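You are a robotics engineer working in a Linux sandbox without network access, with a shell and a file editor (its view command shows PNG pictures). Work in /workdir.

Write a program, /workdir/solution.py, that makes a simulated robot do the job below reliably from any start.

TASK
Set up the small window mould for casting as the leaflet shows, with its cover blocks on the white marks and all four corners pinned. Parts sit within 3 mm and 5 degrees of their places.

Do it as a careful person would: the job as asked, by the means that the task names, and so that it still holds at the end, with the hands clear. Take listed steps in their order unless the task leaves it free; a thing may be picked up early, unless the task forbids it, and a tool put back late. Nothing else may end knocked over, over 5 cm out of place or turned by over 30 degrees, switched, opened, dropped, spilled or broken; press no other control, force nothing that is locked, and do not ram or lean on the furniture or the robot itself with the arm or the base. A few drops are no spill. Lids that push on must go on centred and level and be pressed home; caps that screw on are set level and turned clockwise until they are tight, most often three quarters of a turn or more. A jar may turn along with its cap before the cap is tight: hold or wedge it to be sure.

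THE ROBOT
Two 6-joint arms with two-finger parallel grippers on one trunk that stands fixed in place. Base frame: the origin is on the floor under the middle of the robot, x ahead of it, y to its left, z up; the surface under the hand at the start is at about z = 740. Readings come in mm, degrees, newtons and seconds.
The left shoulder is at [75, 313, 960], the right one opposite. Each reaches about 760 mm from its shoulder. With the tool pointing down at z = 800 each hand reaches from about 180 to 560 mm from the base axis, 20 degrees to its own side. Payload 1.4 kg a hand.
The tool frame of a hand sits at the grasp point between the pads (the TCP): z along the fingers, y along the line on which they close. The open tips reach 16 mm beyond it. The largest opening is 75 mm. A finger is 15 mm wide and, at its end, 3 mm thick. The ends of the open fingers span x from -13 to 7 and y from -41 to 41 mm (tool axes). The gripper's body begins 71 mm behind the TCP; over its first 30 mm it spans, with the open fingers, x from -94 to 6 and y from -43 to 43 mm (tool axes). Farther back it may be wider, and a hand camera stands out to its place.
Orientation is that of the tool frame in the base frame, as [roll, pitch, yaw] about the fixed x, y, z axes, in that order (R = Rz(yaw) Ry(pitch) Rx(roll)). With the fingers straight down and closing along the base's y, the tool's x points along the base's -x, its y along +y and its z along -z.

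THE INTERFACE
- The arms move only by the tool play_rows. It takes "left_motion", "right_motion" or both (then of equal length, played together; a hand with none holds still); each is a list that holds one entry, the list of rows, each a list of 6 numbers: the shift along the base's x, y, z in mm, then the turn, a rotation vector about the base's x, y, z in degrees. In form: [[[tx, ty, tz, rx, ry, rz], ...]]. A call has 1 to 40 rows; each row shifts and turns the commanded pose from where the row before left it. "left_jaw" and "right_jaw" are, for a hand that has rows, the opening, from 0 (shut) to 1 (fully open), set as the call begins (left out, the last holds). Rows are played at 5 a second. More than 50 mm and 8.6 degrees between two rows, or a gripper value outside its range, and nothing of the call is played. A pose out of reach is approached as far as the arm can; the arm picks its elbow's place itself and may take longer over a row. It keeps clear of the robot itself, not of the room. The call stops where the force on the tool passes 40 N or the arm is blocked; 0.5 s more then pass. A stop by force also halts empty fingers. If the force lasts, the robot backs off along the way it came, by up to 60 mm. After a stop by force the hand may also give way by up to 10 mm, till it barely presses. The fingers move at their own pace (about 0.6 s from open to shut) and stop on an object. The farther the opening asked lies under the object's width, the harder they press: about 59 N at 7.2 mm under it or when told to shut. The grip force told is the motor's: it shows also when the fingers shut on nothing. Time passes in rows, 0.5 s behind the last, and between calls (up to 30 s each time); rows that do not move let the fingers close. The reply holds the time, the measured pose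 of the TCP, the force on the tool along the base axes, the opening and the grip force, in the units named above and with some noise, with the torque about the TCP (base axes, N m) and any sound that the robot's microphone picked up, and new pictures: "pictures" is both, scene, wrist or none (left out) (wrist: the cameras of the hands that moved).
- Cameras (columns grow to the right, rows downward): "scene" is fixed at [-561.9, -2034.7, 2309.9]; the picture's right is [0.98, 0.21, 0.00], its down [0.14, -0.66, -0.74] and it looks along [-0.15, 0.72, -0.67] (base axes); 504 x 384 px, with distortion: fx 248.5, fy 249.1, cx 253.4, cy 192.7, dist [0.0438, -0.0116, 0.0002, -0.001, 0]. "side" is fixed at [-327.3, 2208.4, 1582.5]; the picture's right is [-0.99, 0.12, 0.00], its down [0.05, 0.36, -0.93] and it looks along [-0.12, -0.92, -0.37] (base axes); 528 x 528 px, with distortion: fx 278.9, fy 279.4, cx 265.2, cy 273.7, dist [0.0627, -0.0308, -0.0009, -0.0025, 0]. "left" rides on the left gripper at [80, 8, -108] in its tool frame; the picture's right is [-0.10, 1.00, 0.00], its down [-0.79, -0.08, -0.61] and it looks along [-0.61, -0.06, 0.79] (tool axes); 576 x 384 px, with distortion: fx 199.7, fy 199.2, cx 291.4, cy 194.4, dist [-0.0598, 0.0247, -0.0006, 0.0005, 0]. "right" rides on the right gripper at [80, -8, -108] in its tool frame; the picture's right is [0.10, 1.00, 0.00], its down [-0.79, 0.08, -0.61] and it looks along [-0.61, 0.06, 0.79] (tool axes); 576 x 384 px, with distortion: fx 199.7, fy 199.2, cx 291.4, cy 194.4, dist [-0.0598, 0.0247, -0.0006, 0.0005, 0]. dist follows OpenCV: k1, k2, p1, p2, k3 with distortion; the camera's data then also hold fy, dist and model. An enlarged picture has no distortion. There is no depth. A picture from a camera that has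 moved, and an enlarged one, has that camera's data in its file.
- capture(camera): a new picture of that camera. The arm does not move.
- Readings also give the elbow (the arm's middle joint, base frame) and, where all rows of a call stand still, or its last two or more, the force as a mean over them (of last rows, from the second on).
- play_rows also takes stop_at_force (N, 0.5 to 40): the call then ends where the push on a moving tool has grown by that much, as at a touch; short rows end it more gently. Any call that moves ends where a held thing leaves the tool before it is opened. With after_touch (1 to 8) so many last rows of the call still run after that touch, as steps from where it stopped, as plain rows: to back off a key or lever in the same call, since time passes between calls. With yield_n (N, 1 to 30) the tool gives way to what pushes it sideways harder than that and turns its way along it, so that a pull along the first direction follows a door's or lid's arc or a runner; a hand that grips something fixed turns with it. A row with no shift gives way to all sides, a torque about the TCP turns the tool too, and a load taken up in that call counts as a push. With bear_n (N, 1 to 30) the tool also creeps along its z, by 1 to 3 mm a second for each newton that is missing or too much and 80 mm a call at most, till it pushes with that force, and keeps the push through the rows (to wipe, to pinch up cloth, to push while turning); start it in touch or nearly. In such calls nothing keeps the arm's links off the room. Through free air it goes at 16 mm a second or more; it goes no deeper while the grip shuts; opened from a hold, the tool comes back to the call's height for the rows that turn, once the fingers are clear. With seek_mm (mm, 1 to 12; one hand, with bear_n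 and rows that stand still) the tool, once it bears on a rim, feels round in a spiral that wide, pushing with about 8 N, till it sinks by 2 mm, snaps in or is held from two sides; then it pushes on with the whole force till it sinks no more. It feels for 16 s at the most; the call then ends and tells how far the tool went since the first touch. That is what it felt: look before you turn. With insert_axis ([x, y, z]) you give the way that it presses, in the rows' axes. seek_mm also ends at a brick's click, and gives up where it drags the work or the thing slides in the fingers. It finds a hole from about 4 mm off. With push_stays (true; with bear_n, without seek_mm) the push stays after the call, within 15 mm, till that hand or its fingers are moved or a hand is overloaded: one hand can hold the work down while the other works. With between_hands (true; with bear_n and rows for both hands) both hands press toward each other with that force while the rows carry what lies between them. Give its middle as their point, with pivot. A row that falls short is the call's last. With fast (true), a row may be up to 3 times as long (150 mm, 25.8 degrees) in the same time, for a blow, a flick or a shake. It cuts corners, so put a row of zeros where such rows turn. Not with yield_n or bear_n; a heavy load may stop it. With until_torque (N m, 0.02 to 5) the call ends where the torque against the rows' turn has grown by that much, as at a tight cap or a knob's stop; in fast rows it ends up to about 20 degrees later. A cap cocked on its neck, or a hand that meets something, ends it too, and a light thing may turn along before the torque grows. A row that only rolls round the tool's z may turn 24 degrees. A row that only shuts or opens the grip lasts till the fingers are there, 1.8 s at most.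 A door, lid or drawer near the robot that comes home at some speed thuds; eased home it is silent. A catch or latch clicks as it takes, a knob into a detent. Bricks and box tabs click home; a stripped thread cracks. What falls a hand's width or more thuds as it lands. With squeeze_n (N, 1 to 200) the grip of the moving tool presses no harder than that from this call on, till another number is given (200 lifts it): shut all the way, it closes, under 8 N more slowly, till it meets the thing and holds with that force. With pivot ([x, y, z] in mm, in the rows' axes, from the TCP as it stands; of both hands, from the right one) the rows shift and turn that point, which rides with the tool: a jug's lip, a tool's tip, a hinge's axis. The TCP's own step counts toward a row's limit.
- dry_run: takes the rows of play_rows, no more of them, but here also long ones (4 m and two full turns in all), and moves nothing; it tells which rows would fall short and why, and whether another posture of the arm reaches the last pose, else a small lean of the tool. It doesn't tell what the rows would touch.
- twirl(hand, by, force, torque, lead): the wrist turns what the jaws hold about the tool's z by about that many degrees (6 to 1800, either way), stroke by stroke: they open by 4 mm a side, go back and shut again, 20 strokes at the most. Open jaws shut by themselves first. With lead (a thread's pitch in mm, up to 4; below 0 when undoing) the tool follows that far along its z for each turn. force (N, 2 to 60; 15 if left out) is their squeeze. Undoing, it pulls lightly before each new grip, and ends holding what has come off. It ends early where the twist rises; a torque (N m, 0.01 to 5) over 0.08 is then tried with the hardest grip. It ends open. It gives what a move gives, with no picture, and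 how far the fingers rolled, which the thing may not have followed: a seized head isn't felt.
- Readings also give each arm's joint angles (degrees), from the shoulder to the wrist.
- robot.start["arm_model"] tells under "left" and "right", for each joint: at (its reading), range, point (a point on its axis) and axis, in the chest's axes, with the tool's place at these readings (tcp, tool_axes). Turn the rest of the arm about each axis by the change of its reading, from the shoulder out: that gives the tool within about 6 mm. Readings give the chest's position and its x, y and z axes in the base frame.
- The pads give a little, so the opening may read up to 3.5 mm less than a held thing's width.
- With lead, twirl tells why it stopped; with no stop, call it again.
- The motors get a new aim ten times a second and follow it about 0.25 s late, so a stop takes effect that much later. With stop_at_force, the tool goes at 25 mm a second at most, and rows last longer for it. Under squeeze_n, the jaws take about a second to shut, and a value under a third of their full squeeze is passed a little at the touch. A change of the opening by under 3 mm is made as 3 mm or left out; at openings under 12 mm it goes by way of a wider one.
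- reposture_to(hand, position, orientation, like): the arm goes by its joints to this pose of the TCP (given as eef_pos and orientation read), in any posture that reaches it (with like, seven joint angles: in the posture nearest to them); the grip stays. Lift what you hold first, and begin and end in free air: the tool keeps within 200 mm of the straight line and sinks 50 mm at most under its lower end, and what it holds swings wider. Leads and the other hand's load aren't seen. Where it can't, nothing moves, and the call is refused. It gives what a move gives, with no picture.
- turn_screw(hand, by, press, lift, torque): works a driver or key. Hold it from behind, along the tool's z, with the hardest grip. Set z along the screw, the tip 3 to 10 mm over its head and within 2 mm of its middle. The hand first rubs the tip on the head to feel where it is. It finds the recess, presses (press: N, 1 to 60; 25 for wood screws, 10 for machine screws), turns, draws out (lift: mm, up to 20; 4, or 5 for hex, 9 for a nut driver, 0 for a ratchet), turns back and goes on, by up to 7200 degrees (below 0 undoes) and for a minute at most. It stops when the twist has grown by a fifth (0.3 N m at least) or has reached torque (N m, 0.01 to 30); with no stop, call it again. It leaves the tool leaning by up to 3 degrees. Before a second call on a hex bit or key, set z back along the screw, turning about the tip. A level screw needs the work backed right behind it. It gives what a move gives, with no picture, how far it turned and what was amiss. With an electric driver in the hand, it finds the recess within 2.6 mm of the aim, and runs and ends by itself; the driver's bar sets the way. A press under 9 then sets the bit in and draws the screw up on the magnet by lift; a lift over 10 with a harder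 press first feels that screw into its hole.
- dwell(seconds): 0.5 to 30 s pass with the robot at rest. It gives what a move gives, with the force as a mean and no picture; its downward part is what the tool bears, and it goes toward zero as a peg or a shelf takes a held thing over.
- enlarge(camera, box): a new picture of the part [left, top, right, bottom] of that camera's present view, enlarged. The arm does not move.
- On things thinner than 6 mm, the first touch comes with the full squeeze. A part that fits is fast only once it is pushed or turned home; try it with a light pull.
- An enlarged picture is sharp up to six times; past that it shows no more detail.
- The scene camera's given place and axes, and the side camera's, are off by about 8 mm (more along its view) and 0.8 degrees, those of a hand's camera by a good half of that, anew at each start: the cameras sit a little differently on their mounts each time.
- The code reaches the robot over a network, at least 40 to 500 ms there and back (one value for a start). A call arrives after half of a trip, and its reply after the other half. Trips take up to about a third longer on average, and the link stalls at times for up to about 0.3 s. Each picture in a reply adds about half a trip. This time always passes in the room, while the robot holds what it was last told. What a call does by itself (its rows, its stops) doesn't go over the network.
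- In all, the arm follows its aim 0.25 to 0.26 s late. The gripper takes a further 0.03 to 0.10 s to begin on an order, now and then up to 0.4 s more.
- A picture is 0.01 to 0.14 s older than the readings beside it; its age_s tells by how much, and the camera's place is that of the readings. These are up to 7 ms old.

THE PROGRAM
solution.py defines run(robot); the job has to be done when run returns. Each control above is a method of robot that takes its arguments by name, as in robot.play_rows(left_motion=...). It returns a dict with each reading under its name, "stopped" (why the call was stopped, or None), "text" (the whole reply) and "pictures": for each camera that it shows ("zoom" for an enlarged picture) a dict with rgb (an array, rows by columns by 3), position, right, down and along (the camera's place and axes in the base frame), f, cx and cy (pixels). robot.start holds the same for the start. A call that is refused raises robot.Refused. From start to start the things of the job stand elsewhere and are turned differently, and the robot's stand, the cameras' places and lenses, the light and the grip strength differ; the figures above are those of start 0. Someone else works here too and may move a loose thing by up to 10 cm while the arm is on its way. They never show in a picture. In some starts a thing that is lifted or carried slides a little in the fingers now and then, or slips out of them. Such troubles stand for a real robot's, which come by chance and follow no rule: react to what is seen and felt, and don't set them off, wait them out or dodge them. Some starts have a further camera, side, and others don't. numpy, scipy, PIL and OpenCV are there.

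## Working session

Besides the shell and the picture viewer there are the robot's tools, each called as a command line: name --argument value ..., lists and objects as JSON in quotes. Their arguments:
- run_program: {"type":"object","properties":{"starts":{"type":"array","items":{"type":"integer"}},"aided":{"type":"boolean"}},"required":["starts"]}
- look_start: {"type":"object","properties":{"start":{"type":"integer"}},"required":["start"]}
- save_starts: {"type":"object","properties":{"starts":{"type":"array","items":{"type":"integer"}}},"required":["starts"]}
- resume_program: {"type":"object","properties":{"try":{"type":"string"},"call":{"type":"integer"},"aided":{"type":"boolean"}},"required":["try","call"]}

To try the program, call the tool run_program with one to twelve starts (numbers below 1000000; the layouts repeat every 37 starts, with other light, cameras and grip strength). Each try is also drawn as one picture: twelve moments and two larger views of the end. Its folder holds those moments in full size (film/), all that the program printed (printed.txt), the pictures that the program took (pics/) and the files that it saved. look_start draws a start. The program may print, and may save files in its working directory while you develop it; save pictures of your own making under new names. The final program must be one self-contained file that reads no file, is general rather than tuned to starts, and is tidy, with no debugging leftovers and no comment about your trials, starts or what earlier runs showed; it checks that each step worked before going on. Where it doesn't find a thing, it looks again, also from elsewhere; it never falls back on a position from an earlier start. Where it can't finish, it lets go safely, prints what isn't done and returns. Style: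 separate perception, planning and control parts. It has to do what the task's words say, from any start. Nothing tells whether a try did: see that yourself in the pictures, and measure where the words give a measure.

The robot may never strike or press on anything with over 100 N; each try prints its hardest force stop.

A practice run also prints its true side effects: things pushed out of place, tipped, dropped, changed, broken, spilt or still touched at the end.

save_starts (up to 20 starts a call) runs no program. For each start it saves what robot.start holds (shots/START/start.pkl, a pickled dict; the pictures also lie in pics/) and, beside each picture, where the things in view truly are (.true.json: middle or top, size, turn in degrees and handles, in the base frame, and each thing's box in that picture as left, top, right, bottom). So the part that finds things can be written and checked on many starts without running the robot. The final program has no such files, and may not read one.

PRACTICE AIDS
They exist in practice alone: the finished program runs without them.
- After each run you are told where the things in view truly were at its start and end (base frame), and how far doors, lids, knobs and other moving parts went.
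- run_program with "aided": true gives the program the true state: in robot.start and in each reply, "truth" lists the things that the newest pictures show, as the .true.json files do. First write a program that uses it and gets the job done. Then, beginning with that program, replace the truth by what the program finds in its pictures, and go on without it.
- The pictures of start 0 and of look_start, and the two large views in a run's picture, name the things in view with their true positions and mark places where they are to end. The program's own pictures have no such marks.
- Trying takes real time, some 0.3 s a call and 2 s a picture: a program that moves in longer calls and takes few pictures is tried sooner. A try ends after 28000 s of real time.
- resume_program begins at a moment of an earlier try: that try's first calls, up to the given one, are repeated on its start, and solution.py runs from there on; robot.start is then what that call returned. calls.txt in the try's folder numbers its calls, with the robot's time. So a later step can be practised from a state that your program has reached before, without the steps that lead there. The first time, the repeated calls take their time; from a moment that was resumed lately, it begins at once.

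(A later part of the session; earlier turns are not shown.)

```bash
cd /workdir && cat src/i_plan.py
```

```text
# ============================================================================ planning: grasps and moves

Move = collections.namedtuple('Move', 'risk hand thing grasp start end entry goal stroke onward', defaults=[None, None])
Move.__doc__ = """A hand takes a thing from pose start to pose end, which it first meets at the height `entry`.

If there is a stroke, the thing then goes on along the bench.
If there is an onward Move, the end is in the air and the other hand takes over there.
"""
Stroke = collections.namedtuple('Stroke', 'motion pushed')
Stroke.__doc__ = """A held thing's level motion in the world, and the thing that it pushes along if it serves as a rake."""
Stand = collections.namedtuple('Stand', 'pose entry goal stroke risks symmetry')
Stand.__doc__ = """A pose in which a thing is or could be, and for each hand and grasp its risk and the symmetry to use."""

LEAD = 35.0         # the empty hand comes and goes this far along its fingers
HOVER = 12.0        # a held thing is measured this high above where it first meets the mould
MOVE_RISK = 3.0     # what any move counts, on the scale of the risks below
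TIP_CORNERS = np.array([(6, 0, 15.5, 1), (-6.5, 0, 15.5, 1)])
HAND_CORNERS = np.array([(x, y, z, 1) for x, wide, z in ((-94, 43, -68), (-92, 43, -52), (102, 10, -113)) for y in (wide, -wide)])


def clears(kind, grasp):
    """Whether the open hand stays clear of the thing itself."""
    balls = hand_balls(grasp.width + JAW_PLAY)
    return (kind.shape.distance(carry(grasp.tool, balls[:, :3])) - balls[:, 3]).min() > 2


@functools.cache
def usable_grasps(kind, handles=False):
    return [grasp for grasp in kind.grasps + kind.handles * handles if clears(kind, grasp)]


def tip_heights(tools, widths):
    """The height of the lowest corner of the open fingertips."""
    return (tools[..., 2, :] @ TIP_CORNERS.T).min(-1) - np.abs(tools[..., 2, 1]) * (widths / 2 + 2.5)


def tool_risks(hand, room, kg, tools, widths, rise, slop=0.0):
    """The risk of bringing the hand to each tool pose, opened for the width, and lifting a load from there.

    A fingertip may just brush the table, and other things by `slop` mm. Tilted jaws get little hold of what lies on the table.
    Without a room, this is a quick and hopeful estimate from the arm's reach.
    """
    lowest = np.minimum(tip_heights(tools, widths) + 2, (tools[:, 2] @ HAND_CORNERS.T).min(1)) - TABLE
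    index, risks = np.flatnonzero((tools[:, 2, 2] < -0.35) & (lowest > 1)), np.full(len(tools), np.inf)
    tools, widths, tight = tools[index], widths[index], np.exp(-lowest[index] / 1.8)
    spare = hand.model.slack(hand.model.rough_joints(tools)) + 1
    for poses in (tools, tools @ shift(z=-LEAD), moved(tools, rise * Z)) if room else ():
        for width in np.unique(widths):
            some = np.flatnonzero((spare > 1.5) & (tight < 0.65) & (widths == width))
            if len(some):
                qs = hand.model.joints(poses[some])
                sag = gravity_torques(qs, [(5, kg, FLANGE[:3, 3])]) / hand.STIFFNESS
                spare[some] = np.minimum.reduce([spare[some], hand.model.slack(qs), slack(qs - sag) + 1])
                balls = hand_balls(width + JAW_PLAY)
                gaps = room.gaps(poses[some], balls, cap=12, floor=False) + slop
                tight[some] += np.exp(-np.maximum(np.minimum(gaps, body_gaps(hand.side, qs - sag, balls, 12)), 0) / 1.8)
    risk = 4 * tight + 3 * np.exp(-np.maximum(spare, 0) / 3) + 1 + tools[:, 2, 2] + 8 * tools[:, 2, 1] ** 2 * (lowest[index] < 9)
    risks[index] = np.where((spare > 1.5) & (tight < 0.65), risk, np.inf)
    return risks


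def nips(thing, hand, room, slop, count=20):
    """The best rough grasps of a small thing where it lies: askew, with tilted jaws, or by its near edge."""
    kind, grasps, tools = thing.kind, [], []
    corners, middle = carry(thing.pose, kind.painted.corners), carry(thing.pose, kind.middle)
    heading = np.degrees(np.arctan2(*(middle - hand.model.shoulder_place)[1::-1]))
    for yaw, lean, spin, short in itertools.product((0, 9, -9, 20, -20, 40, -40, 65, -65, 90, -90), (0, 20, 38, 48, 53, 56, 58, 60, 62),
                                                    (0, 15, -15, 30, -30, 42, -42, 55, -55), (0, 3, 6)):
        R = tool_turn(heading + yaw, lean) @ rot('z', spin)
        across = (corners - middle) @ R[:, 1]
        width = 2 * round(np.ptp(across) / 2)
        tool = frame(R, middle + R[:, 1] * (across.min() + across.max()) / 2) @ shift(0.5, 0, -12.5 - short)
        raised = max(corners[:, 2].min() - tip_heights(tool, width), 0)
        tools.append(shift(z=raised) @ tool)
        grasps.append(Grasp(inv(thing.pose) @ tools[-1], width, True, 3.5 + width / 10 + short / 2.5 + raised / 2))
    risks = tool_risks(hand, room, kind.kg, np.array(tools), np.array([grasp.width for grasp in grasps]), HOVER, slop)
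    order = np.argsort(risks + [grasp.cost for grasp in grasps])[:np.isfinite(risks).sum()]
    return list(itertools.islice((grasps[i] for i in order if clears(kind, grasps[i])), count))


def free_places(kind, rest, room, is_bare, rng, count):
    """Random poses in which a thing could be set down to rest so, on the bench or on the mould's plate."""
    size = 40 * count
    places = np.c_[rng.uniform((-130 if kind.small else -190, -520), (370, 520), (size, 2)), np.zeros(size)]
    yaws = np.where(rng.uniform(size=size) < 0.5, rng.uniform(0, 360, size), 90 * rng.integers(4, size=size))
    rest = shift(*-carry(rest, kind.centre)[:2]) @ rest
    poses = np.array([flat(*place, yaw) @ rest for place, yaw in zip(places, yaws)])
    feet = (poses[:, :2, :3] @ kind.outline.T + poses[:, :2, 3:]).transpose(0, 2, 1)
    on_plate = (np.abs(feet) < PLATE - 4).all((1, 2))
    poses[~on_plate, 2, 3] += TABLE
    free = room.gaps(moved(poses, 12 * Z), held_balls(kind, IDENTITY), cap=13) > 11.5
    return poses[free & (on_plate | (is_bare(feet).mean(1) > 0.8))][:count]


def entry_of(thing):
    """How far a thing has to rise to come clear of what it rests in."""
    if is_standing_pin(thing):
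        return PIN.entry
    in_mould = any(norm(thing.centre - carry(goal, thing.kind.centre)) < 20 for goal in thing.kind.goals)
    return thing.kind.entry if in_mould else 6.0


def obstacle_over(thing, others, lowest):
    """One of the others that the thing would meet on rising straight up, from `lowest` mm above its pose on."""
    for rise, other in itertools.product(np.arange(lowest, entry_of(thing) + HOVER, 6), others):
        if other is not thing and other.centre[2] > thing.centre[2] + lowest - 25 * (lowest == 0):
            least = 5 if lowest == 0 and other.goal is None else 0.5
            if distances_between(Thing(thing.kind, shift(z=rise) @ thing.pose), other).min() < least:
                return other
    return None


def least_risky(moves):
    return min((move for move in moves if move and np.isfinite(move.risk)), key=lambda move: move.risk, default=None)


class Transport:
    """The ways in which the hands could take one thing from where it is to other Stands.

    Grasps like those of the shunned Moves count as riskier.
    """

    def __init__(self, scout, thing, shunned=(), slop=0, nipping=False, grasps=None):
        self.scout, self.thing, self.hands, self.slop = scout, thing, scout.hands, slop
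        self.rooms = [scout.room(hand, thing, PARKED) for hand in self.hands]
        self.grasps = grasps or usable_grasps(thing.kind) + [
            grasp for hand, room in zip(self.hands, self.rooms) if nipping for grasp in nips(thing, hand, room, slop)]
        self.tools, self.widths, self.rough, costs = (np.array(column) for column in zip(*self.grasps))
        self.costs = np.tile(MOVE_RISK + costs, (2, 1))
        for move in (move for move in shunned if move.thing.kind is thing.kind):
            alike = norm(self.tools[:, :3, :3] - move.grasp.tool[:3, :3], axis=(1, 2)) < 0.3
            self.costs[self.hands.index(move.hand)] += 0.3 + 1.2 * alike
        self.start = self.stand(thing.pose, entry_of(thing))

    @property
    def awkwardness(self):
        """The least risk of picking the thing up."""
        return (self.start.risks + self.costs).min() - MOVE_RISK

    def stand(self, pose, entry, goal=None, chosen=True, rooms=None, stroke=None):
        kind = self.thing.kind
        chosen = np.broadcast_to(chosen & ~(self.rough & (goal is not None)), self.costs.shape)
        risks = np.where(chosen, 0, np.inf)[:, None].repeat(len(kind.symmetries), 1)
        for place in [pose] if stroke is None else [pose, *way(pose, stroke.motion @ pose, pace=60)]:
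            tools = place @ kind.symmetries[:, None] @ self.tools
            for row, hand, room in zip(risks, self.hands, rooms or self.rooms):
                some = np.nonzero(np.isfinite(row))
                found = tool_risks(hand, room, kind.kg, tools[some], self.widths[some[1]], entry + HOVER, self.slop * (place is self.thing.pose))
                row[some] = np.maximum(row[some], found)
        return Stand(pose, entry, goal, stroke, risks.min(1), risks.argmin(1))

    def move(self, start, end):
        """The least risky Move from Stand to Stand."""
        risks = start.risks + end.risks + self.costs
        h, g = np.unravel_index(np.argmin(risks), risks.shape)
        poses = (stand.pose @ self.thing.kind.symmetries[stand.symmetry[h, g]] for stand in (start, end))
        return Move(risks[h, g], self.hands[h], self.thing, self.grasps[g], *poses, end.entry, end.goal, end.stroke)

    def by_way_of(self, spots, start, end, chosen, direct):
        """The first Move on the safest way from Stand to Stand, on which the thing may be set down at spots and taken anew.

        Spots are rated hopefully until they come to lie on the best way. Returns None if there is no way.
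        """
        stands = [self.stand(*spot, chosen=chosen, rooms=(None, None)) for spot in spots] + [end]
        risks = np.array([stand.risks for stand in stands])
        toll = np.array([norm(pose[:2, 3]) / 400 + (entry == 0) for pose, entry in spots])
        unchecked, last = np.r_[np.ones(len(spots), bool), False], len(spots)
        for count in range(200 if spots else 0):
            left = np.r_[np.full(last, np.inf), 0]
            for _ in range(4):
                onward = (risks + left[:, None, None]).min(0) + self.costs
                left[:-1] = (risks[:-1] + onward).min((1, 2)) + toll + unchecked[:-1] * count / 8
            totals = (start.risks + self.costs + risks).min((1, 2)) + left
            chain = [np.argmin(totals if direct else totals[:-1])]
            if not np.isfinite(totals[chain[0]]):
                return None
            while chain[-1] != last:
                chain.append(np.argmin((risks[chain[-1]] + self.costs + risks).min((1, 2)) + left))
            if not unchecked[chain].any():
                return self.move(start, stands[chain[0]])._replace(risk=totals[chain[0]])
            for k in (k for k in chain if unchecked[k]):
                stands[k] = self.stand(*spots[k], chosen=chosen)
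                risks[k], unchecked[k] = stands[k].risks, False
        return None

    def roundabout(self, start, goal, direct=True, aside=False):
        """The first Move on a way to the goal that leads over other places, or None. `aside` keeps these off the plate."""
        kind, scout, end = self.thing.kind, self.scout, self.stand(goal, self.thing.kind.entry, goal)
        if np.isinf(start.risks.min() + end.risks.min()):
            return None
        spots = [(other, kind.entry) for other in scout.open_goals(kind) if other is not goal and kind.shape.endless and not aside]
        for rests, chosen in ((kind.rests[:1], np.isfinite(start.risks) | np.isfinite(end.risks)), (kind.rests, True)):
            for rest in rests:
                places = free_places(kind, rest, self.rooms[0], scout.is_bare, scout.rng, 500 // len(rests))
                spots += [(pose, 0.0) for pose in places if not aside or (np.abs(pose[:2, 3]) > PLATE).any()]
            move = self.by_way_of(spots, start, end, chosen, direct and not aside)
            if move:
                return move
        return None

    def handover(self, goal):
        """A Move in which one hand lifts and turns a toppled thing, for the other to take it and stand it up; or None."""
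        rng, kind, offers = self.scout.rng, self.thing.kind, []
        for place, yaw, roll in rng.uniform(((-90, -90, 140), (0, 0, 0), (20, 20, 20)), ((120, 90, 220), (360,) * 3, (70,) * 3), (600, 3, 3)):
            pose = frame(rot('z', yaw[0]) @ rot('x', roll[0]), place)
            air = self.stand(pose, 0.0, rooms=(None, None))
            giving, taking = (self.start.risks + air.risks + self.costs).min(1), (air.risks + self.costs)[:, ~self.rough].min(1)
            offers += [(giving[h] + taking[1 - h], h, pose) for h in (0, 1)]
        for risk, h, pose in sorted(offers, key=lambda offer: offer[0])[:12]:
            giver, gives = self.hands[h], (np.arange(2) == h)[:, None]
            lift = self.move(self.start, self.stand(pose, 0.0, chosen=gives))
            if np.isfinite(lift.risk):
                beside = self.scout.room(self.hands[1 - h], self.thing, giver.model.joints(lift.end @ lift.grasp.tool))
                air = self.stand(pose, 0.0, chosen=~gives & ~self.rough, rooms=(beside, beside))
                onward = self.roundabout(air, goal, direct=False)
                if onward:
                    return lift._replace(onward=onward)
        return None


# ============================================================================ planning: what is out of reach

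def remoteness(scout, place):
    """A risk that grows with how far out a place is."""
    return max(min(norm((place - hand.model.shoulder_place)[:2]) for hand in scout.hands) - 600, 0) / 20


def slides_freely(kind, room, pose, motion, gap):
    """Whether a thing can go along the bench and stay `gap` mm from the obstacles, or no nearer than it is at first."""
    gaps = room.gaps(np.array([pose, *way(pose, motion @ pose, pace=12)]), held_balls(kind, IDENTITY), cap=gap, floor=False)
    return gaps.min() > gaps[0] - 1 and gaps[-1] > gap - 1


def plan_drag(scout, thing, goal, shunned):
    """A Move that drags a thing over the bench to where it can be lifted to its goal, or at least nearer; or None."""
    kind, moves = thing.kind, []
    lifts, drags = Transport(scout, thing, shunned), Transport(scout, thing, shunned, grasps=usable_grasps(kind, handles=True))
    end, start = lifts.stand(goal, kind.entry, goal), drags.stand(thing.pose, -HOVER)
    for x, y, turn in scout.rng.uniform((-130, -220, -45), (20, 220, 45), (3000, 3)) * scout.rng.uniform(0.2, 1, (3000, 1)):
        motion = shift(*thing.centre) @ flat(x, y, 0, turn) @ shift(*-thing.centre)
        if len(moves) < 150 and slides_freely(kind, lifts.rooms[0], thing.pose, motion, 10):
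            move = drags.move(start._replace(risks=0), drags.stand(thing.pose, -HOVER, None, np.isfinite(start.risks), stroke=Stroke(motion, None)))
            if np.isfinite(move.risk):
                onward = lifts.move(lifts.stand(motion @ thing.pose, entry_of(thing)), end).risk
                hope = 14 + remoteness(scout, carry(motion, thing.centre))
                moves.append(move._replace(start=move.end, risk=move.risk + min(onward, hope) + norm((x, y, 2 * turn)) / 150))
    return least_risky(moves)


class Raking:
    """Plans how a rod, held as a rake, draws in a small thing that would be hard to pick up once it is due."""

    HARD, HOPELESS = 4.5, 9.0
    GAP = 11.0      # the rod comes down this far behind the thing
    NOTCHES = [(flat(x, y, 22.3), BAR.entry) for x in (0, -30) for y in (66, 22, -22, -66)]

    def __init__(self, scout, thing):
        earlier = STEPS[:STEPS.index(thing.kind)]
        self.scout, self.thing, self.later = scout, thing, copy.copy(scout)
        self.later.things = [t for t in scout.things if t.kind not in (*earlier, thing.kind)]
        self.later.things += [Thing(kind, goal) for kind in earlier for goal in kind.goals]
        self.inward = min((hand.model.shoulder_place - thing.centre for hand in scout.hands), key=norm)
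        hard = self.HARD if remoteness(scout, thing.centre) else self.HOPELESS
        self.needed = not is_standing_pin(thing) and self.awkwardness(thing.pose) >= hard

    def awkwardness(self, pose):
        return min(Transport(self.later, Thing(self.thing.kind, pose)).awkwardness, self.HOPELESS)

    def burden(self, pose, room):
        """How bad it is to have the thing at this pose: hard to pick up, far out, and then also barred from coming nearer."""
        awkwardness, far = self.awkwardness(pose), remoteness(self.scout, carry(pose, self.thing.kind.centre))
        ways = (shift(*turn_towards(self.inward) @ rot('z', slant) @ X * 90) for slant in (0, 25, -25))
        barred = awkwardness > self.HARD and not any(slides_freely(self.thing.kind, room, pose, motion, 8) for motion in ways)
        return awkwardness + (3 * (awkwardness - self.HARD) if barred else far)

    def random_stroke(self):
        """A pose in which a rod has its low end behind the thing, a Stroke from there, and the risk of passing the thing by."""
        rng, middle = self.scout.rng, carry(self.thing.pose, self.thing.kind.middle)
        side, (slant, overshoot, steepness, length) = rng.choice((1, -1)), rng.uniform((5, 8, 0.12, 35), (120, 40, 1, 160))
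        push, outward = (turn_towards(self.inward) @ rot('z', side * slant) @ np.diag([1, side, 1])).T[:2]
        rear = ((carry(self.thing.pose, self.thing.kind.outline) - middle) @ push).min()
        tip = (middle + outward * overshoot + push * (rear - self.GAP - 3)) * (1, 1, 0) + Z * (TABLE + 3)
        turn = turn_towards(outward) @ rot('y', np.degrees(np.arctan(steepness * 11 / (overshoot + 6))))
        return frame(turn, tip) @ shift(x=-135), Stroke(shift(*length * push), self.thing), 3 * np.exp((10 - overshoot) / 8) + steepness ** 3

    def outcomes(self, stroke):
        """The two likeliest poses of the thing after a stroke, which turns it square to the rod."""
        thing, travel = self.thing, stroke.motion[:3, 3]
        push, lengthwise = unit(travel), thing.pose[:3, np.ptp(thing.kind.outline, axis=0).argmax()]
        rear, turn = (carry(thing.pose, thing.kind.outline) @ push).min(), wrap(yaw_of(turn_towards(push) @ turn_towards(lengthwise).T), 90)
        poses = [nudged(thing.pose, thing.centre, (0, 0, 0, 0, 0, by)) for by in (turn, turn - 90 * np.sign(turn))]
        return [moved(pose, travel + push * (rear - self.GAP - (carry(pose, thing.kind.outline) @ push).min())) for pose in poses]

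    def plan(self, rod, shunned):
        """The best stroke with this rod, or a Move that first lays the rod out for the other hand; None if nothing helps."""
        scout, thing, offers = self.scout, self.thing, []
        ways = Transport(scout, rod, shunned, grasps=usable_grasps(ROD, handles=True))
        room = Room([(t.pose, t.kind.boxes) for t in scout.things if t not in (rod, thing)])
        now = self.burden(thing.pose, room)
        strokes = [(pose, stroke, toll) for pose, stroke, toll in (self.random_stroke() for _ in range(1500))
                   if room.gaps(np.array([pose, *way(pose, stroke.motion @ pose, pace=15)]), held_balls(ROD, IDENTITY), 5, False).min() > 4
                   and slides_freely(thing.kind, room, thing.pose, stroke.motion, 8)]
        for pose, stroke, toll in sorted(strokes, key=lambda entry: remoteness(scout, carry(entry[1].motion, thing.centre))):
            hopeful = len(offers) < 20 and np.isfinite(ways.stand(pose, 18, rooms=(None, None), stroke=stroke).risks)
            if np.any(hopeful) and (left := np.dot((0.7, 0.3), [self.burden(after, room) for after in self.outcomes(stroke)])) < now - 1:
                end = ways.stand(pose, 18, None, hopeful, stroke=stroke)
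                offers += [end._replace(risks=end.risks + 2 * left + toll)] * int(np.isfinite(end.risks).any())
        best = sorted(offers, key=lambda end: (end.risks + ways.costs).min())[:4]
        return least_risky([ways.move(ways.start, end) for end in offers] + [ways.by_way_of(self.NOTCHES, ways.start, end, True, False) for end in best])


# ============================================================================ planning: what to do next

class Planner:
    """Chooses the next Move in the room that a Scout keeps."""

    def __init__(self, scout):
        self.scout, self.shunned, self.unrakable = scout, [], []

    def next_rake(self, due, only=None):
        """A Move towards raking in what lies too far out, or None. Blocks are raked when their turn comes, pins before the rods go in."""
        scout, kind = self.scout, {BLOCK: BLOCK, ROD: PIN}.get(due)
        rakings = [Raking(scout, thing) for thing in scout.all_of(kind) if thing.goal is None and thing not in self.unrakable]
        if kind is PIN or all(raking.needed for raking in rakings):
            rods = [t for t in scout.all_of(ROD) if t is only] or [t for t in scout.all_of(ROD) if t.goal is None]
            for raking in sorted((raking for raking in rakings if raking.needed), key=lambda raking: remoteness(scout, raking.thing.centre)):
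                move = least_risky(raking.plan(rod, self.shunned) for rod in rods)
                if move:
                    return move
                self.unrakable.append(raking.thing)
        return None

    def next_move(self, kind, only=None):
        """A Move towards filling the goals of a kind, or None. It is a Move with the thing `only`, if that serves."""
        return self.next_rake(kind, only) or self.next_transport(kind, only)

    def next_transport(self, kind, only):
        """A Move that brings a thing nearer to a goal of its kind, or takes away what is in the way; or None.

        Only if nothing else helps may the fingers brush what lies beside the thing.
        """
        goals, loose = self.scout.open_goals(kind), [t for t in self.scout.all_of(kind) if t.goal is None]
        others = [t for t in self.scout.things if t.kind in STEPS and (t.goal is None or STEPS.index(t.kind) > STEPS.index(kind))]
        blocking = [t for t in (obstacle_over(Thing(kind, goal), others, 0) for goal in goals) if t]
        uncovered = [t for t in loose if obstacle_over(t, others, 3) is None]
        due = [t for t in loose if t is only] or blocking or [t for t in loose if any(t.bound_for is goal for goal in goals)]
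        thing = (due or uncovered or loose)[0]
        for _ in range(3):
            cover = obstacle_over(thing, others, 3)
            thing, due = (cover, [cover]) if cover else (thing, due)
        free = [goal for goal in goals if obstacle_over(Thing(kind, goal), [t for t in others if t is not thing], 0) is None]
        for slop in (0, 3, 7):
            if thing.kind is not kind or not free:
                move = self.detour(thing, thing.kind.goals[0] if thing.goal is None else thing.goal, slop, aside=True)
            else:
                move = (due and self.towards([thing], [goal for goal in free if goal is thing.bound_for], slop)
                        or due and self.towards([thing], free, slop) or self.towards(uncovered, free, slop))
            if move:
                return move
        return None

    def towards(self, things, goals, slop):
        """The next Move that one of the things makes towards one of the goals: the hardest goal first, if all can be filled."""
        easy, options = 2 * MOVE_RISK + 2, []
        for thing in things if goals else ():
            ways = Transport(self.scout, thing, self.shunned, slop)
            options.append([(ways.move(ways.start, ways.stand(goal, thing.kind.entry, goal)), ways.awkwardness) for goal in goals])
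        direct = [min(column, key=lambda option: (min(option[0].risk, easy), option[1]))[0] for column in zip(*options)]
        for move in sorted(direct, key=lambda move: move.risk * (1 if len(things) < len(goals) else -1)):
            best = move if move.risk <= easy else self.detour(move.thing, move.goal, slop)
            if best:
                move.thing.bound_for = move.goal
                return best
        return None

    def detour(self, thing, goal, slop, aside=False):
        """The first Move on any way to the goal, or None."""
        ways = Transport(self.scout, thing, self.shunned, slop)
        if thing.kind.small and not is_standing_pin(thing) and ways.awkwardness > 6:
            ways = Transport(self.scout, thing, self.shunned, slop, nipping=True)
        toppled = thing.kind in (LONG_WALL, SHORT_WALL) and lean_of(thing.pose) > 20
        move = ways.roundabout(ways.start, goal, aside=aside) or (ways.handover(goal) if toppled else None)
        if thing.kind is FRAME and not aside and not slop and thing.centre[2] < 7 and (move is None or move.risk > 12):
            return least_risky([move, plan_drag(self.scout, thing, goal, self.shunned)])
        return move

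    def retreat(self, hand, width, origin):
        """A Move that rids the hand of what it holds, best at the pose `origin` if that is given; or None."""
        scout, thing, kind = self.scout, hand.held, hand.held.kind
        ways = Transport(scout, thing, grasps=[Grasp(inv(hand.grip), width, True, 0)])
        spots = [] if origin is None else [(-3, origin, entry_of(Thing(kind, origin)))]
        for rest in kind.lies:
            spots += [(0, pose, 0.0) for pose in free_places(kind, rest, ways.rooms[0], scout.is_bare, scout.rng, 150)]
        h, moves = scout.hands.index(hand), []
        chosen = (np.arange(2) == h)[:, None]
        hopes = [toll + ways.stand(pose, entry, None, chosen, (None, None)).risks.min() + norm(pose[:3, 3] - thing.centre) / 300
                 for toll, pose, entry in spots]
        for i in np.argsort(hopes)[:30]:
            _, pose, entry = spots[i]
            end = ways.stand(pose, entry, None, chosen)
            pose = pose @ kind.symmetries[end.symmetry[h, 0]]
            moves.append(Move(hopes[i] + end.risks.min(), hand, thing, ways.grasps[0], thing.pose, pose, entry, None))
        return least_risky(moves)


def drift(thing, point):
    """How far, sideways, a part in the mould has a point of it from where its goal would have it."""
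    return (carry(thing.pose @ inv(thing.goal), point) - point) * (1, 1, 0)


def way_in(move, things):
    """The poses through which a held thing goes down into its place, from the one at which it is measured.

    Long walls lean on their dowels from inside, which leaves the most room between them. A short wall
    has a millimetre to spare, so it dips one end in first and feels along to the long wall with it.
    """
    kind, end = move.thing.kind, move.end
    walls = {k: [t for t in things if t.kind is k and t.goal is not None] for k in (LONG_WALL, SHORT_WALL)}
    top = shift(z=move.entry + HOVER)
    if move.goal is None:
        return np.array([top @ end, end])
    if kind is LONG_WALL:
        return np.array([top @ end, shift(z=6) @ end, end @ shift(y=1.2)])
    if kind is SHORT_WALL:
        end = shift(*np.mean([drift(wall, end[:3, 3]) for wall in walls[LONG_WALL]], axis=0)) @ end
        dips = [(-3, 65, 3), (-3, 50, 3), (1.5, 50, 3), (2.5, 50, 3), (2, 44, 0.5), (0, 38, 0), (0, 0, 0)]
        return np.array([end @ frame(rot('y', tilt), (x, 0, z)) for x, z, tilt in dips])
    if kind is PIN:
        wall = min(walls[SHORT_WALL], key=lambda wall: norm(wall.centre - end[:3, 3]))
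        end = shift(*drift(wall, end[:3, 3])) @ end
    return np.array([top @ end, end])


def way_along(move, grip):
    """The tool poses of a rake's stroke: from above, down until the rod's end bears on the bench, along, and off the thing."""
    level, motion = move.end @ inv(grip), move.stroke.motion
    lever = min(carry(move.end, ROD.outline), key=lambda point: point[2]) - level[:3, 3]
    dipped = stepped(level, np.r_[0, 0, 0, np.cross(Z, unit(lever)) * np.degrees(4 / norm(lever))])
    top, off = shift(z=move.entry + HOVER), moved(motion @ level, -4 * unit(motion[:3, 3]))
    return np.array([top @ level, dipped, motion @ dipped, off, top @ off])
```

```bash
cd /workdir && cat src/l_job.py
```

```text
# ============================================================================ the job: moving the parts

def is_slanting(tool):
    """Whether the hand's camera looks so flatly along the bench that it can't tell how far away a thing is."""
    return tool[2, 2] * 0.8 - tool[2, 0] * 0.6 > -0.4


class Worker(Scout):
    """Carries out Moves, and measures by sight before, during and after each."""

    def __init__(self, robot):
        super().__init__(robot)
        self.move = None

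    def inspect(self, hand, thing):
        """Looks closely at a thing; at both ends of a long one, to learn where it lies along its length and which way round."""
        self.take_turn(hand)
        kind = thing.kind
        for _ in range(3):
            before, axes = thing.centre, rot('z', yaw_of(thing.pose))
            cov = spread_of((15 if kind.shape.endless else 3, 3, 0.3, 0.3, 0.3, 6 if kind.small else 2), axes)
            cov = self.sight(self.look_at(hand, thing), thing, cov, None if kind.small else rival_poses(thing, (0, -12, 12, -25, 25)))
            if doubt(cov) < 4 and norm(thing.centre - before) < 8:
                return

    def widest_jaw(self, hand, thing, tool, width):
        """The widest useful opening with which the fingers come to and go from this pose."""
        room, near = self.room(hand, thing), np.array([tool @ shift(z=-lead) for lead in (0, LEAD / 2, LEAD)])
        gaps = {jaw: room.gaps(near, hand_balls(jaw)).min() for jaw in width + JAW_PLAY + np.array([0, 4, 9])}
        return max(jaw for jaw, gap in gaps.items() if gap > min(gaps[width + JAW_PLAY], 5) - 0.5)

    def approach(self, move, ready):
        """Takes the hand to the pose `ready`, measures the thing from there and returns the tool's pose on it."""
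        hand, thing = move.hand, move.thing
        self.go(hand, hand.joints(hand.within_reach(ready)))
        hand.settle(ready, tries=1)
        shot = self.look(hand, thing.features if thing.kind.small else ())
        if thing.kind.small:
            cov = spread_of((0.8 if is_slanting(ready) else 3, 3, 0.3, 0.3, 0.3, 8), turn_towards(thing.centre - shot.camera[:3, 3]))
        else:
            cov = spread_of((1, 3, 0.3, 0.3, 0.3, 1), rot('z', yaw_of(thing.pose)))
        self.sight(shot, thing, cov)
        hand.believe(shot.camera)
        return thing.pose @ move.grasp.tool

    def take_hold(self, move):
        """Closes the fingers on the thing. Returns the tool's pose."""
        hand, thing, grasp = move.hand, move.thing, move.grasp
        jaw = self.widest_jaw(hand, thing, move.start @ grasp.tool, grasp.width)
        hand.set_jaw(jaw)
        tool = self.approach(move, move.start @ grasp.tool @ shift(z=-LEAD))
        hand.settle(tool @ shift(z=-0.7 * LEAD), tolerance=1.5, tries=2)
        hand.glide(way(tool @ shift(z=-0.7 * LEAD), tool))
        bias = hand.bias
        if thing.kind.small and norm(step(hand.tool, tool)[:3]) > 1.3 and norm(hand.settle(tool, 1.1, 3)[:3]) > 1.5:
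            hand.set_jaw(grasp.width + 3.5)
            hand.glide(tool[None])
        hand.bias = bias
        if not hand.close_on(thing, grasp):
            self.let_go(hand, jaw)
            raise Missing(thing)
        return tool

    def pick(self, move):
        hand, tool = move.hand, self.take_hold(move)
        if self.other(hand).held:
            return self.take_over(hand, tool)
        lift = np.array([tool] * 3 + list(way(tool, shift(z=entry_of(move.thing) + HOVER) @ tool)))
        hand.glide(lift, hand.weight * np.maximum(1 - np.arange(1, len(lift) + 1) / 4, 0), rest=4)

    def drag(self, move):
        """Slides a thing over the bench, which bears its weight, and lets go once the arm no longer pulls."""
        hand, tool = move.hand, self.take_hold(move)
        try:
            end = move.stroke.motion @ tool
            hand.glide(way(tool, end, pace=3), hand.weight, rest=5)
            lag = step(hand.tools(hand.q, hand.weight), end)[:3] * (1, 1, 0)
            hand.glide(way(end, moved(end, lag.clip(-15, 15))), hand.weight, rest=5)
            hand.glide(hand.tools(hand.q, hand.weight)[None], hand.weight, rest=5)
        finally:
            pose = hand.tools(hand.q, hand.weight) @ hand.grip
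            self.let_go(hand, hand.opening + 2 * JAW_PLAY)
            move.thing.pose = flat(*pose[:2, 3], TABLE, yaw_of(pose))
        self.identify(move.thing)

    def rake(self, move):
        """Sets the held rod's end down behind a small thing and draws that along the bench."""
        hand, pushed, before = move.hand, move.stroke.pushed, move.stroke.pushed.centre
        tools = way_along(move, hand.grip)
        self.arrive(hand, tools[0])
        shot = self.look(hand, pushed.features)
        with contextlib.suppress(Missing):
            self.sight(shot, pushed, spread_of((0.8, 3, 0.3, 0.3, 0.3, 8), turn_towards(before - shot.camera[:3, 3])))
            hand.believe(shot.camera)
        tools = moved(tools, (pushed.centre - before) * (1, 1, 0))
        hand.settle(tools[0], tolerance=1.5, tries=2)
        hand.glide(way(*tools, pace=3), rest=4)
        pushed.pose = move.stroke.motion @ pushed.pose

    def take_over(self, hand, tool):
        """Shifts the weight of what both hands hold to this one, and takes the other away."""
        giver = self.other(hand)
        last, shares = giver.tool, np.linspace(0, hand.weight, 5)
        hand.glide(np.array([tool] * 5), shares[::-1], rest=3)
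        giver.glide(np.array([last] * 5), shares, rest=3)
        self.let_go(giver, giver.opening + 2 * JAW_PLAY)
        self.park(giver)

    def sight_held(self, shot, hand, cov, starts=None):
        """Measures what the hand holds, which may have slid or turned between the pads. Returns None if that fails."""
        thing = hand.held
        with contextlib.suppress(Missing):
            return self.sight(shot, thing, cov, starts, least=0.75)
        with contextlib.suppress(Missing):
            return self.sight(shot, thing, 2 * cov, slipped_poses(thing, hand.tool) if thing.kind.small else starts, least=0.58)

    def size_up(self, hand, slack):
        """Measures how the held thing sits in the fingers, with the other camera too if the hand's own is not enough.

        slack scales how far it may have slid.
        """
        thing, other = hand.held, self.other(hand)
        shot = self.look(hand, thing.features if thing.kind.small else ())
        if thing.kind.shape.endless:
            return
        A, camera_cov, shot.cov = adjoint(shift(*-thing.centre) @ shot.camera), shot.cov, np.zeros((6, 6))
        prior = slack ** 2 * spread_of((1.3, 0.6, 1.6, 1, 2, 1) if thing.kind.small else (4, 1, 3, 1.5, 4, 1.5), hand.tool[:3, :3])
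        own = self.sight_held(shot, hand, prior)
        cov = (prior if own is None else own) + A @ camera_cov @ A.T
        if doubt(cov) > 0.9 + 0.5 * thing.kind.small or slack > 1.5 or norm(step(hand.tool @ hand.grip, thing.pose)) > 6:
            hand.grip = inv(hand.tool) @ thing.pose
            shot, cov = self.look_at(other, thing, cov, (300, 430), 70), 1.5 * cov + spread_of([0.5 * slack] * 6)
            others = self.sight_held(shot, hand, cov, rival_poses(thing, (0, -8, 8), turned=False))
            self.park(other)
            if others is None and own is None:
                raise Trouble(f'a {thing.kind.name} sits wrongly in the fingers')
        hand.grip = inv(hand.tool) @ thing.pose

    def arrive(self, hand, pose):
        self.go(hand, hand.joints(hand.within_reach(pose)))
        if norm(hand.settle(pose, tolerance=1.5, tries=2)[:3]) > 16:
            hand.adrift = True
            raise Trouble(f'something holds up the {hand.side} hand')

    def lookout(self, hand, hover):
        """A tool pose, if possible `hover` itself, from which nothing hides a small held thing from the hand's camera."""
        back, kind = -hover[:3, 2], hand.held.kind
        poses = np.array([hover] + [moved(hover, unit(heading) * length) for length in (20, 40, 65) for heading in (Z, Z + back, back)])
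        free = hand.reaches(poses, 3) & (self.room(hand).gaps(poses, self.balls(hand)) > 8)
        for pose in [hover, *poses[free]] if kind.small else ():
            eye, points = carry(pose, hand.model.seat[:3, 3]), carry(pose @ hand.grip, kind.outline)
            if not any(t.kind.shape.hides(carry(inv(t.pose), eye), carry(inv(t.pose), points), 3).any()
                       for t in self.things if t is not hand.held):
                return pose
        return hover

    def tools_for(self, hand, poses):
        """The tool poses that take the held thing through these poses, ending higher if the fingers would touch down first."""
        tools, room, balls = poses @ inv(hand.grip), self.room(hand), hand_balls(hand.opening)
        for rise in np.arange(0, 15 if hand.held.kind is PIN else 5):
            ends = np.array([tools[0], shift(z=rise) @ tools[-1]])
            if room.gaps(ends, balls).min() > -0.5 and hand.reaches(ends).all():
                return np.array([*tools[:-1], ends[1]])
        raise Trouble(f'a {hand.held.kind.name} has slid too far in the fingers')

    def put(self, move):
        """Sets the held thing down. A part that has to be pressed home is let go only once it is seated."""
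        hand, thing, kind = move.hand, move.thing, move.thing.kind
        poses, press = way_in(move, self.things), kind.press if move.goal is not None else min(kind.press, 1)
        for attempt in range(4):
            hover = lookout = poses[0] @ inv(hand.grip)
            if move.goal is not None:
                lookout = self.lookout(hand, hover)
                self.arrive(hand, lookout)
                self.size_up(hand, 1 + 0.6 * attempt)
            tools = poses @ inv(hand.grip) if move.goal is None else self.tools_for(hand, poses)
            if move.goal is None or lookout is not hover:
                self.arrive(hand, tools[0])
                self.look(hand)
            hand.settle(tools[0], tries=3)
            seated = self.thread(hand, tools[-1], poses[-1]) if kind is PIN and move.goal is not None else self.lower(hand, tools, press)
            if seated or move.goal is None or (attempt and not press):
                break
            hand.glide(way(hand.tool, tools[0]), rest=4)
        else:
            raise Trouble(f'a {kind.name} does not go into its place')
        thing.pose = poses[-1]
        self.let_go(hand, self.widest_jaw(hand, thing, tools[-1], move.grasp.width))

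    def thread(self, hand, last, seated):
        """Dips the point of a held pin lightly into its hole and, if it went in, presses it on to the tool pose `last`.

        Tells whether the pin is then about as deep as its pose `seated`.
        """
        above, dipped = (shift(z=PIN.entry + height) @ seated @ inv(hand.grip) for height in (5, -12))
        hand.settle(above, tolerance=0.8, tries=3)
        hand.glide(way(above, dipped, pace=1.5), rest=7)
        if hand.tool[2, 3] > dipped[2, 3] + 7:
            return False
        home = any(self.lower(hand, np.array([hand.tool, last]), press) for press in (PIN.press, 2.5 * PIN.press))
        return home or hand.tool[2, 3] < last[2, 3] + 7

    def lower(self, hand, tools, press):
        """Takes the held thing down through the tool poses. Tells whether it got there."""
        if not press:
            hand.glide(way(*tools[:-1], shift(z=1) @ tools[-1]), rest=3)
            bias = hand.bias
            seated = hand.settle(shift(z=1) @ tools[-1], tries=4)[2] > -2.5
            hand.bias = hand.bias if seated else bias
            return seated
        hand.glide(way(*tools, pace=2), rest=6)
        hand.glide(np.array([tools[-1]] * 6), np.linspace(0, hand.weight + press, 6))
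        seated = hand.tools(hand.q, hand.weight + press)[2, 3] < tools[-1][2, 3] + 2.5
        hand.glide(np.array([tools[-1]] * 4), np.linspace(hand.weight + press, hand.weight * seated, 4), rest=3)
        return seated

    def leeway(self, hand, poses):
        """For each pose, how far the hand's controller is from halting it before the trunk; very negative out of reach."""
        gaps, reached = np.full(len(poses), -99.0), hand.reaches(poses)
        gaps[reached] = body_gaps(hand.side, hand.joints(poses)[reached], hand_balls(hand.opening), 10)
        return gaps

    def let_go(self, hand, jaw):
        hand.held = None
        hand.set_jaw(jaw)
        tool, back = hand.tool, -hand.tool[:3, 2]
        ways = [way(tool, moved(tool, LEAD * heading), pace=3.5) for heading in (back, unit(Z + back), Z)]
        poses = max(ways, key=lambda poses: min(self.leeway(hand, poses[-1:])[0], 0))
        hand.glide(poses, rest=4, dither=np.linspace(0.3, 1.2, len(poses)))

    def check(self, hand, thing, rise, close_by=False):
        """Measures a thing where it should rest; it may stand higher by about `rise`."""
        cov = spread_of((2.5, 2.5, rise, 0.7, 0.7, 5) if thing.kind.small else (2.5, 2.5, rise, rise / 2, rise / 2, 0.7))
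        if thing.kind.small and close_by:
            with contextlib.suppress(Missing):
                cov = self.sight(self.look(hand, thing.features), thing, cov, least=0.7)
        for _ in range(2):
            if doubt(cov) > 0.9:
                cov = self.sight(self.look_at(hand, thing, cov), thing, cov, least=0.6 if thing.kind.small else 0.45)

    def carry_out(self, move):
        thing = move.thing
        self.take_turn(move.hand)
        thing.pose, thing.goal, self.move = move.start, None, move
        if move.stroke and not move.stroke.pushed:
            return self.drag(move)
        self.pick(move)
        if move.stroke:
            return self.rake(move)
        if move.onward:
            self.go(move.hand, move.hand.joints(move.end @ inv(move.hand.grip)))
            move.hand.settle(move.end @ inv(move.hand.grip), tolerance=1.5, tries=3)
            self.size_up(move.hand, 1)
            move = move.onward
            self.pick(move._replace(start=thing.pose))
            self.move = move._replace(start=move.end)
        self.put(move)
        if move.grasp.rough and thing.kind.small:
            self.identify(thing)
        else:
            self.check(move.hand, thing, 1.5 if move.entry and not thing.kind.shape.endless else 0.3, close_by=True)


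class Job(Worker):
    """Builds up the mould in the leaflet's order, and sets right what goes wrong on the way."""

    MOST_SETBACKS = 18

    def __init__(self, robot):
        super().__init__(robot)
        self.planner, self.lost, self.doubtful = Planner(self), [], []
        self.setbacks = collections.Counter()

    def due_kind(self):
        return next((kind for kind in STEPS if self.open_goals(kind)), None)

    def lose(self, thing):
        if thing in self.things and not any(hand.held is thing for hand in self.hands):
            self.things.remove(thing)
            self.lost.append(thing)
            self.phantoms.append(thing)

    def doubt_around(self, place, reach):
        """Notes the loosely seated parts that something at this place may have shifted."""
        self.doubtful += [t for t in self.things if t.goal is not None and not t.kind.press and t not in self.doubtful
                          and norm(carry(t.pose, t.kind.outline)[:, :2] - place[:2], axis=1).min() < reach]

    def judge(self, thing, goal, strict):
        """Books the thing as in its place if it is near enough, else as bound for it."""
        distance, angle = thing.misfit(goal)
        good = distance < (2.0 if strict else 2.7) and angle < (3.0 if strict else 4.2)
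        if thing.kind is PIN:
            good = distance < 5 and angle < 8 and thing.pose[2, 3] < goal[2, 3] + (2.5 if strict else 3.5)
        thing.goal, thing.bound_for = goal if good else None, goal
        return good

    def back_off(self, hand):
        """Takes a hand that was stopped a little way into the open, and takes up its position anew."""
        balls, tool, room = self.balls(hand), hand.tool, self.room(hand)
        ways = [way(tool, shift(*25 * heading) @ tool) for heading in (Z, -tool[:3, 2], unit(Z + X), unit(Z - X), unit(Z + Y), unit(Z - Y), X)]
        luck = self.rng.uniform(0, 1 + 4 * hand.halts, len(ways))
        merits = [np.minimum(room.gaps(poses, balls, cap=10), self.leeway(hand, poses)).mean() for poses in ways] + luck
        hand.halts += 1
        hand.glide(ways[np.argmax(merits)], rest=3)
        hand.resync()

    def free_hands(self):
        """Brings both hands, empty, into free air. What a hand still holds is set down, best where it came from."""
        for hand in self.hands:
            if hand.held and not hand.still_holds():
                thing, hand.held = hand.held, None
                self.lose(thing)
                self.doubt_around(thing.centre, thing.kind.radius + 60)
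            if hand.adrift:
                self.doubt_around(hand.tool[:3, 3], 60)
                self.back_off(hand)
        for hand in sorted((hand for hand in self.hands if hand.held), key=lambda hand: hand is self.move.hand):
            if self.other(hand).held:
                self.let_go(hand, hand.opening + 2 * JAW_PLAY)
                continue
            self.take_turn(hand)
            origin, self.move = self.move.start, self.move._replace(start=None)
            move = self.planner.retreat(hand, self.move.grasp.width, origin)
            if move is None:
                raise Trouble(f'there is no place for the {hand.held.kind.name} in the {hand.side} hand')
            self.put(move)
            self.identify(move.thing)

    def book_finds(self):
        """Books the loose parts of the due kind that turn out to be in an open place."""
        kind = self.due_kind()
        for thing in (thing for thing in self.all_of(kind) if thing.goal is None):
            goal = min(self.open_goals(kind), key=lambda goal: thing.misfit(goal)[0])
            if thing.misfit(goal)[0] < 5 and thing.bound_for is None:
                self.judge(thing, goal, strict=True)

    def review(self):
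        """Looks for what is lost, and again at what may have shifted."""
        while self.lost:
            last = self.lost.pop()
            self.things = [thing for thing in self.things if thing is not last]
            self.search_near(last)
            self.book_finds()
        while self.doubtful:
            thing = self.doubtful.pop()
            if thing.goal is not None and thing in self.things:
                hand = self.nearest_hands(thing.centre)[0]
                self.take_turn(hand)
                self.check(hand, thing, 0.3)
                self.judge(thing, thing.goal, strict=False)

    def advance(self, kind):
        """Makes one move towards filling the goals of this kind."""
        loose = [thing for thing in self.all_of(kind) if thing.goal is None]
        if not loose:
            self.setbacks[kind] += 3
            if not self.recover(self.survey({}, True), kind):
                self.phantoms.clear()
            return self.book_finds()
        move = self.planner.next_move(kind)
        if move and (not move.thing.kind.small or is_slanting(move.start @ move.grasp.tool)):
            if move.stroke and move.stroke.pushed:
                self.identify(move.stroke.pushed)
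            self.inspect(move.hand, move.thing)
            move = self.planner.next_move(kind, move.thing)
        if move is None:
            self.setbacks[kind] += 2
            for thing in loose:
                self.lose(thing)
            raise Trouble(f'no {kind.name} can be taken to its place')
        if move.stroke:
            self.setbacks[kind] += 0.25
            self.planner.unrakable.clear()
            self.lost += [move.stroke.pushed] * bool(move.stroke.pushed)
        self.carry_out(move)
        if move.goal is not None and not self.judge(move.thing, move.goal, strict=self.setbacks[kind] < 2):
            raise Trouble(f'a {kind.name} is off its place')
        if move.thing.kind is ROD and not move.stroke:
            self.doubt_around(move.thing.centre, 100)

    def work(self):
        """Goes on until all is done or one step has had too many setbacks."""
        for _ in range(120):
            try:
                self.free_hands()
                self.review()
                self.move = None
                if self.due_kind() is None:
                    return
                self.advance(self.due_kind())
            except Trouble as trouble:
                print(trouble)
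                self.setbacks[self.due_kind()] += 1
                if isinstance(trouble, Missing):
                    self.lose(trouble.thing)
                if self.move:
                    self.planner.shunned.append(self.move)
            if self.setbacks[self.due_kind()] > self.MOST_SETBACKS:
                return

    def leave(self):
        """Lets go of what is still held, as low as it can be put, and takes the hands clear."""
        with contextlib.suppress(Trouble):
            self.free_hands()
        for hand in self.hands:
            with contextlib.suppress(Trouble):
                if hand.held:
                    self.lower(hand, np.array([hand.tool, shift(z=TABLE - carry(hand.held.pose, hand.held.kind.outline)[:, 2].min()) @ hand.tool]), 1)
                    self.let_go(hand, hand.opening + 2 * JAW_PLAY)
        for hand in self.hands:
            with contextlib.suppress(Trouble):
                self.park(hand)


def finish(job):
    job.work()
    job.leave()
    for kind in STEPS:
        if job.open_goals(kind):
            print(f'Not done: {len(job.open_goals(kind))} of {len(kind.goals)} x {kind.name}')


def run(robot):
    job = Job(robot)
    try:
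        job.start_up()
    except Trouble as trouble:
        print(f'Not done: nothing is set up, as {trouble}')
        job.leave()
    else:
        finish(job)
```

```bash
cd /workdir && export OMP_NUM_THREADS=1 && sed -i 's/HARD, HOPELESS = 4.5, 9.0/HARD, HOPELESS = 5.3, 9.0/' src/i_plan.py && cp -r src dev/src_046 && python dev/mk.py dev/hooks.py
```

```text
built 2924 lines
```

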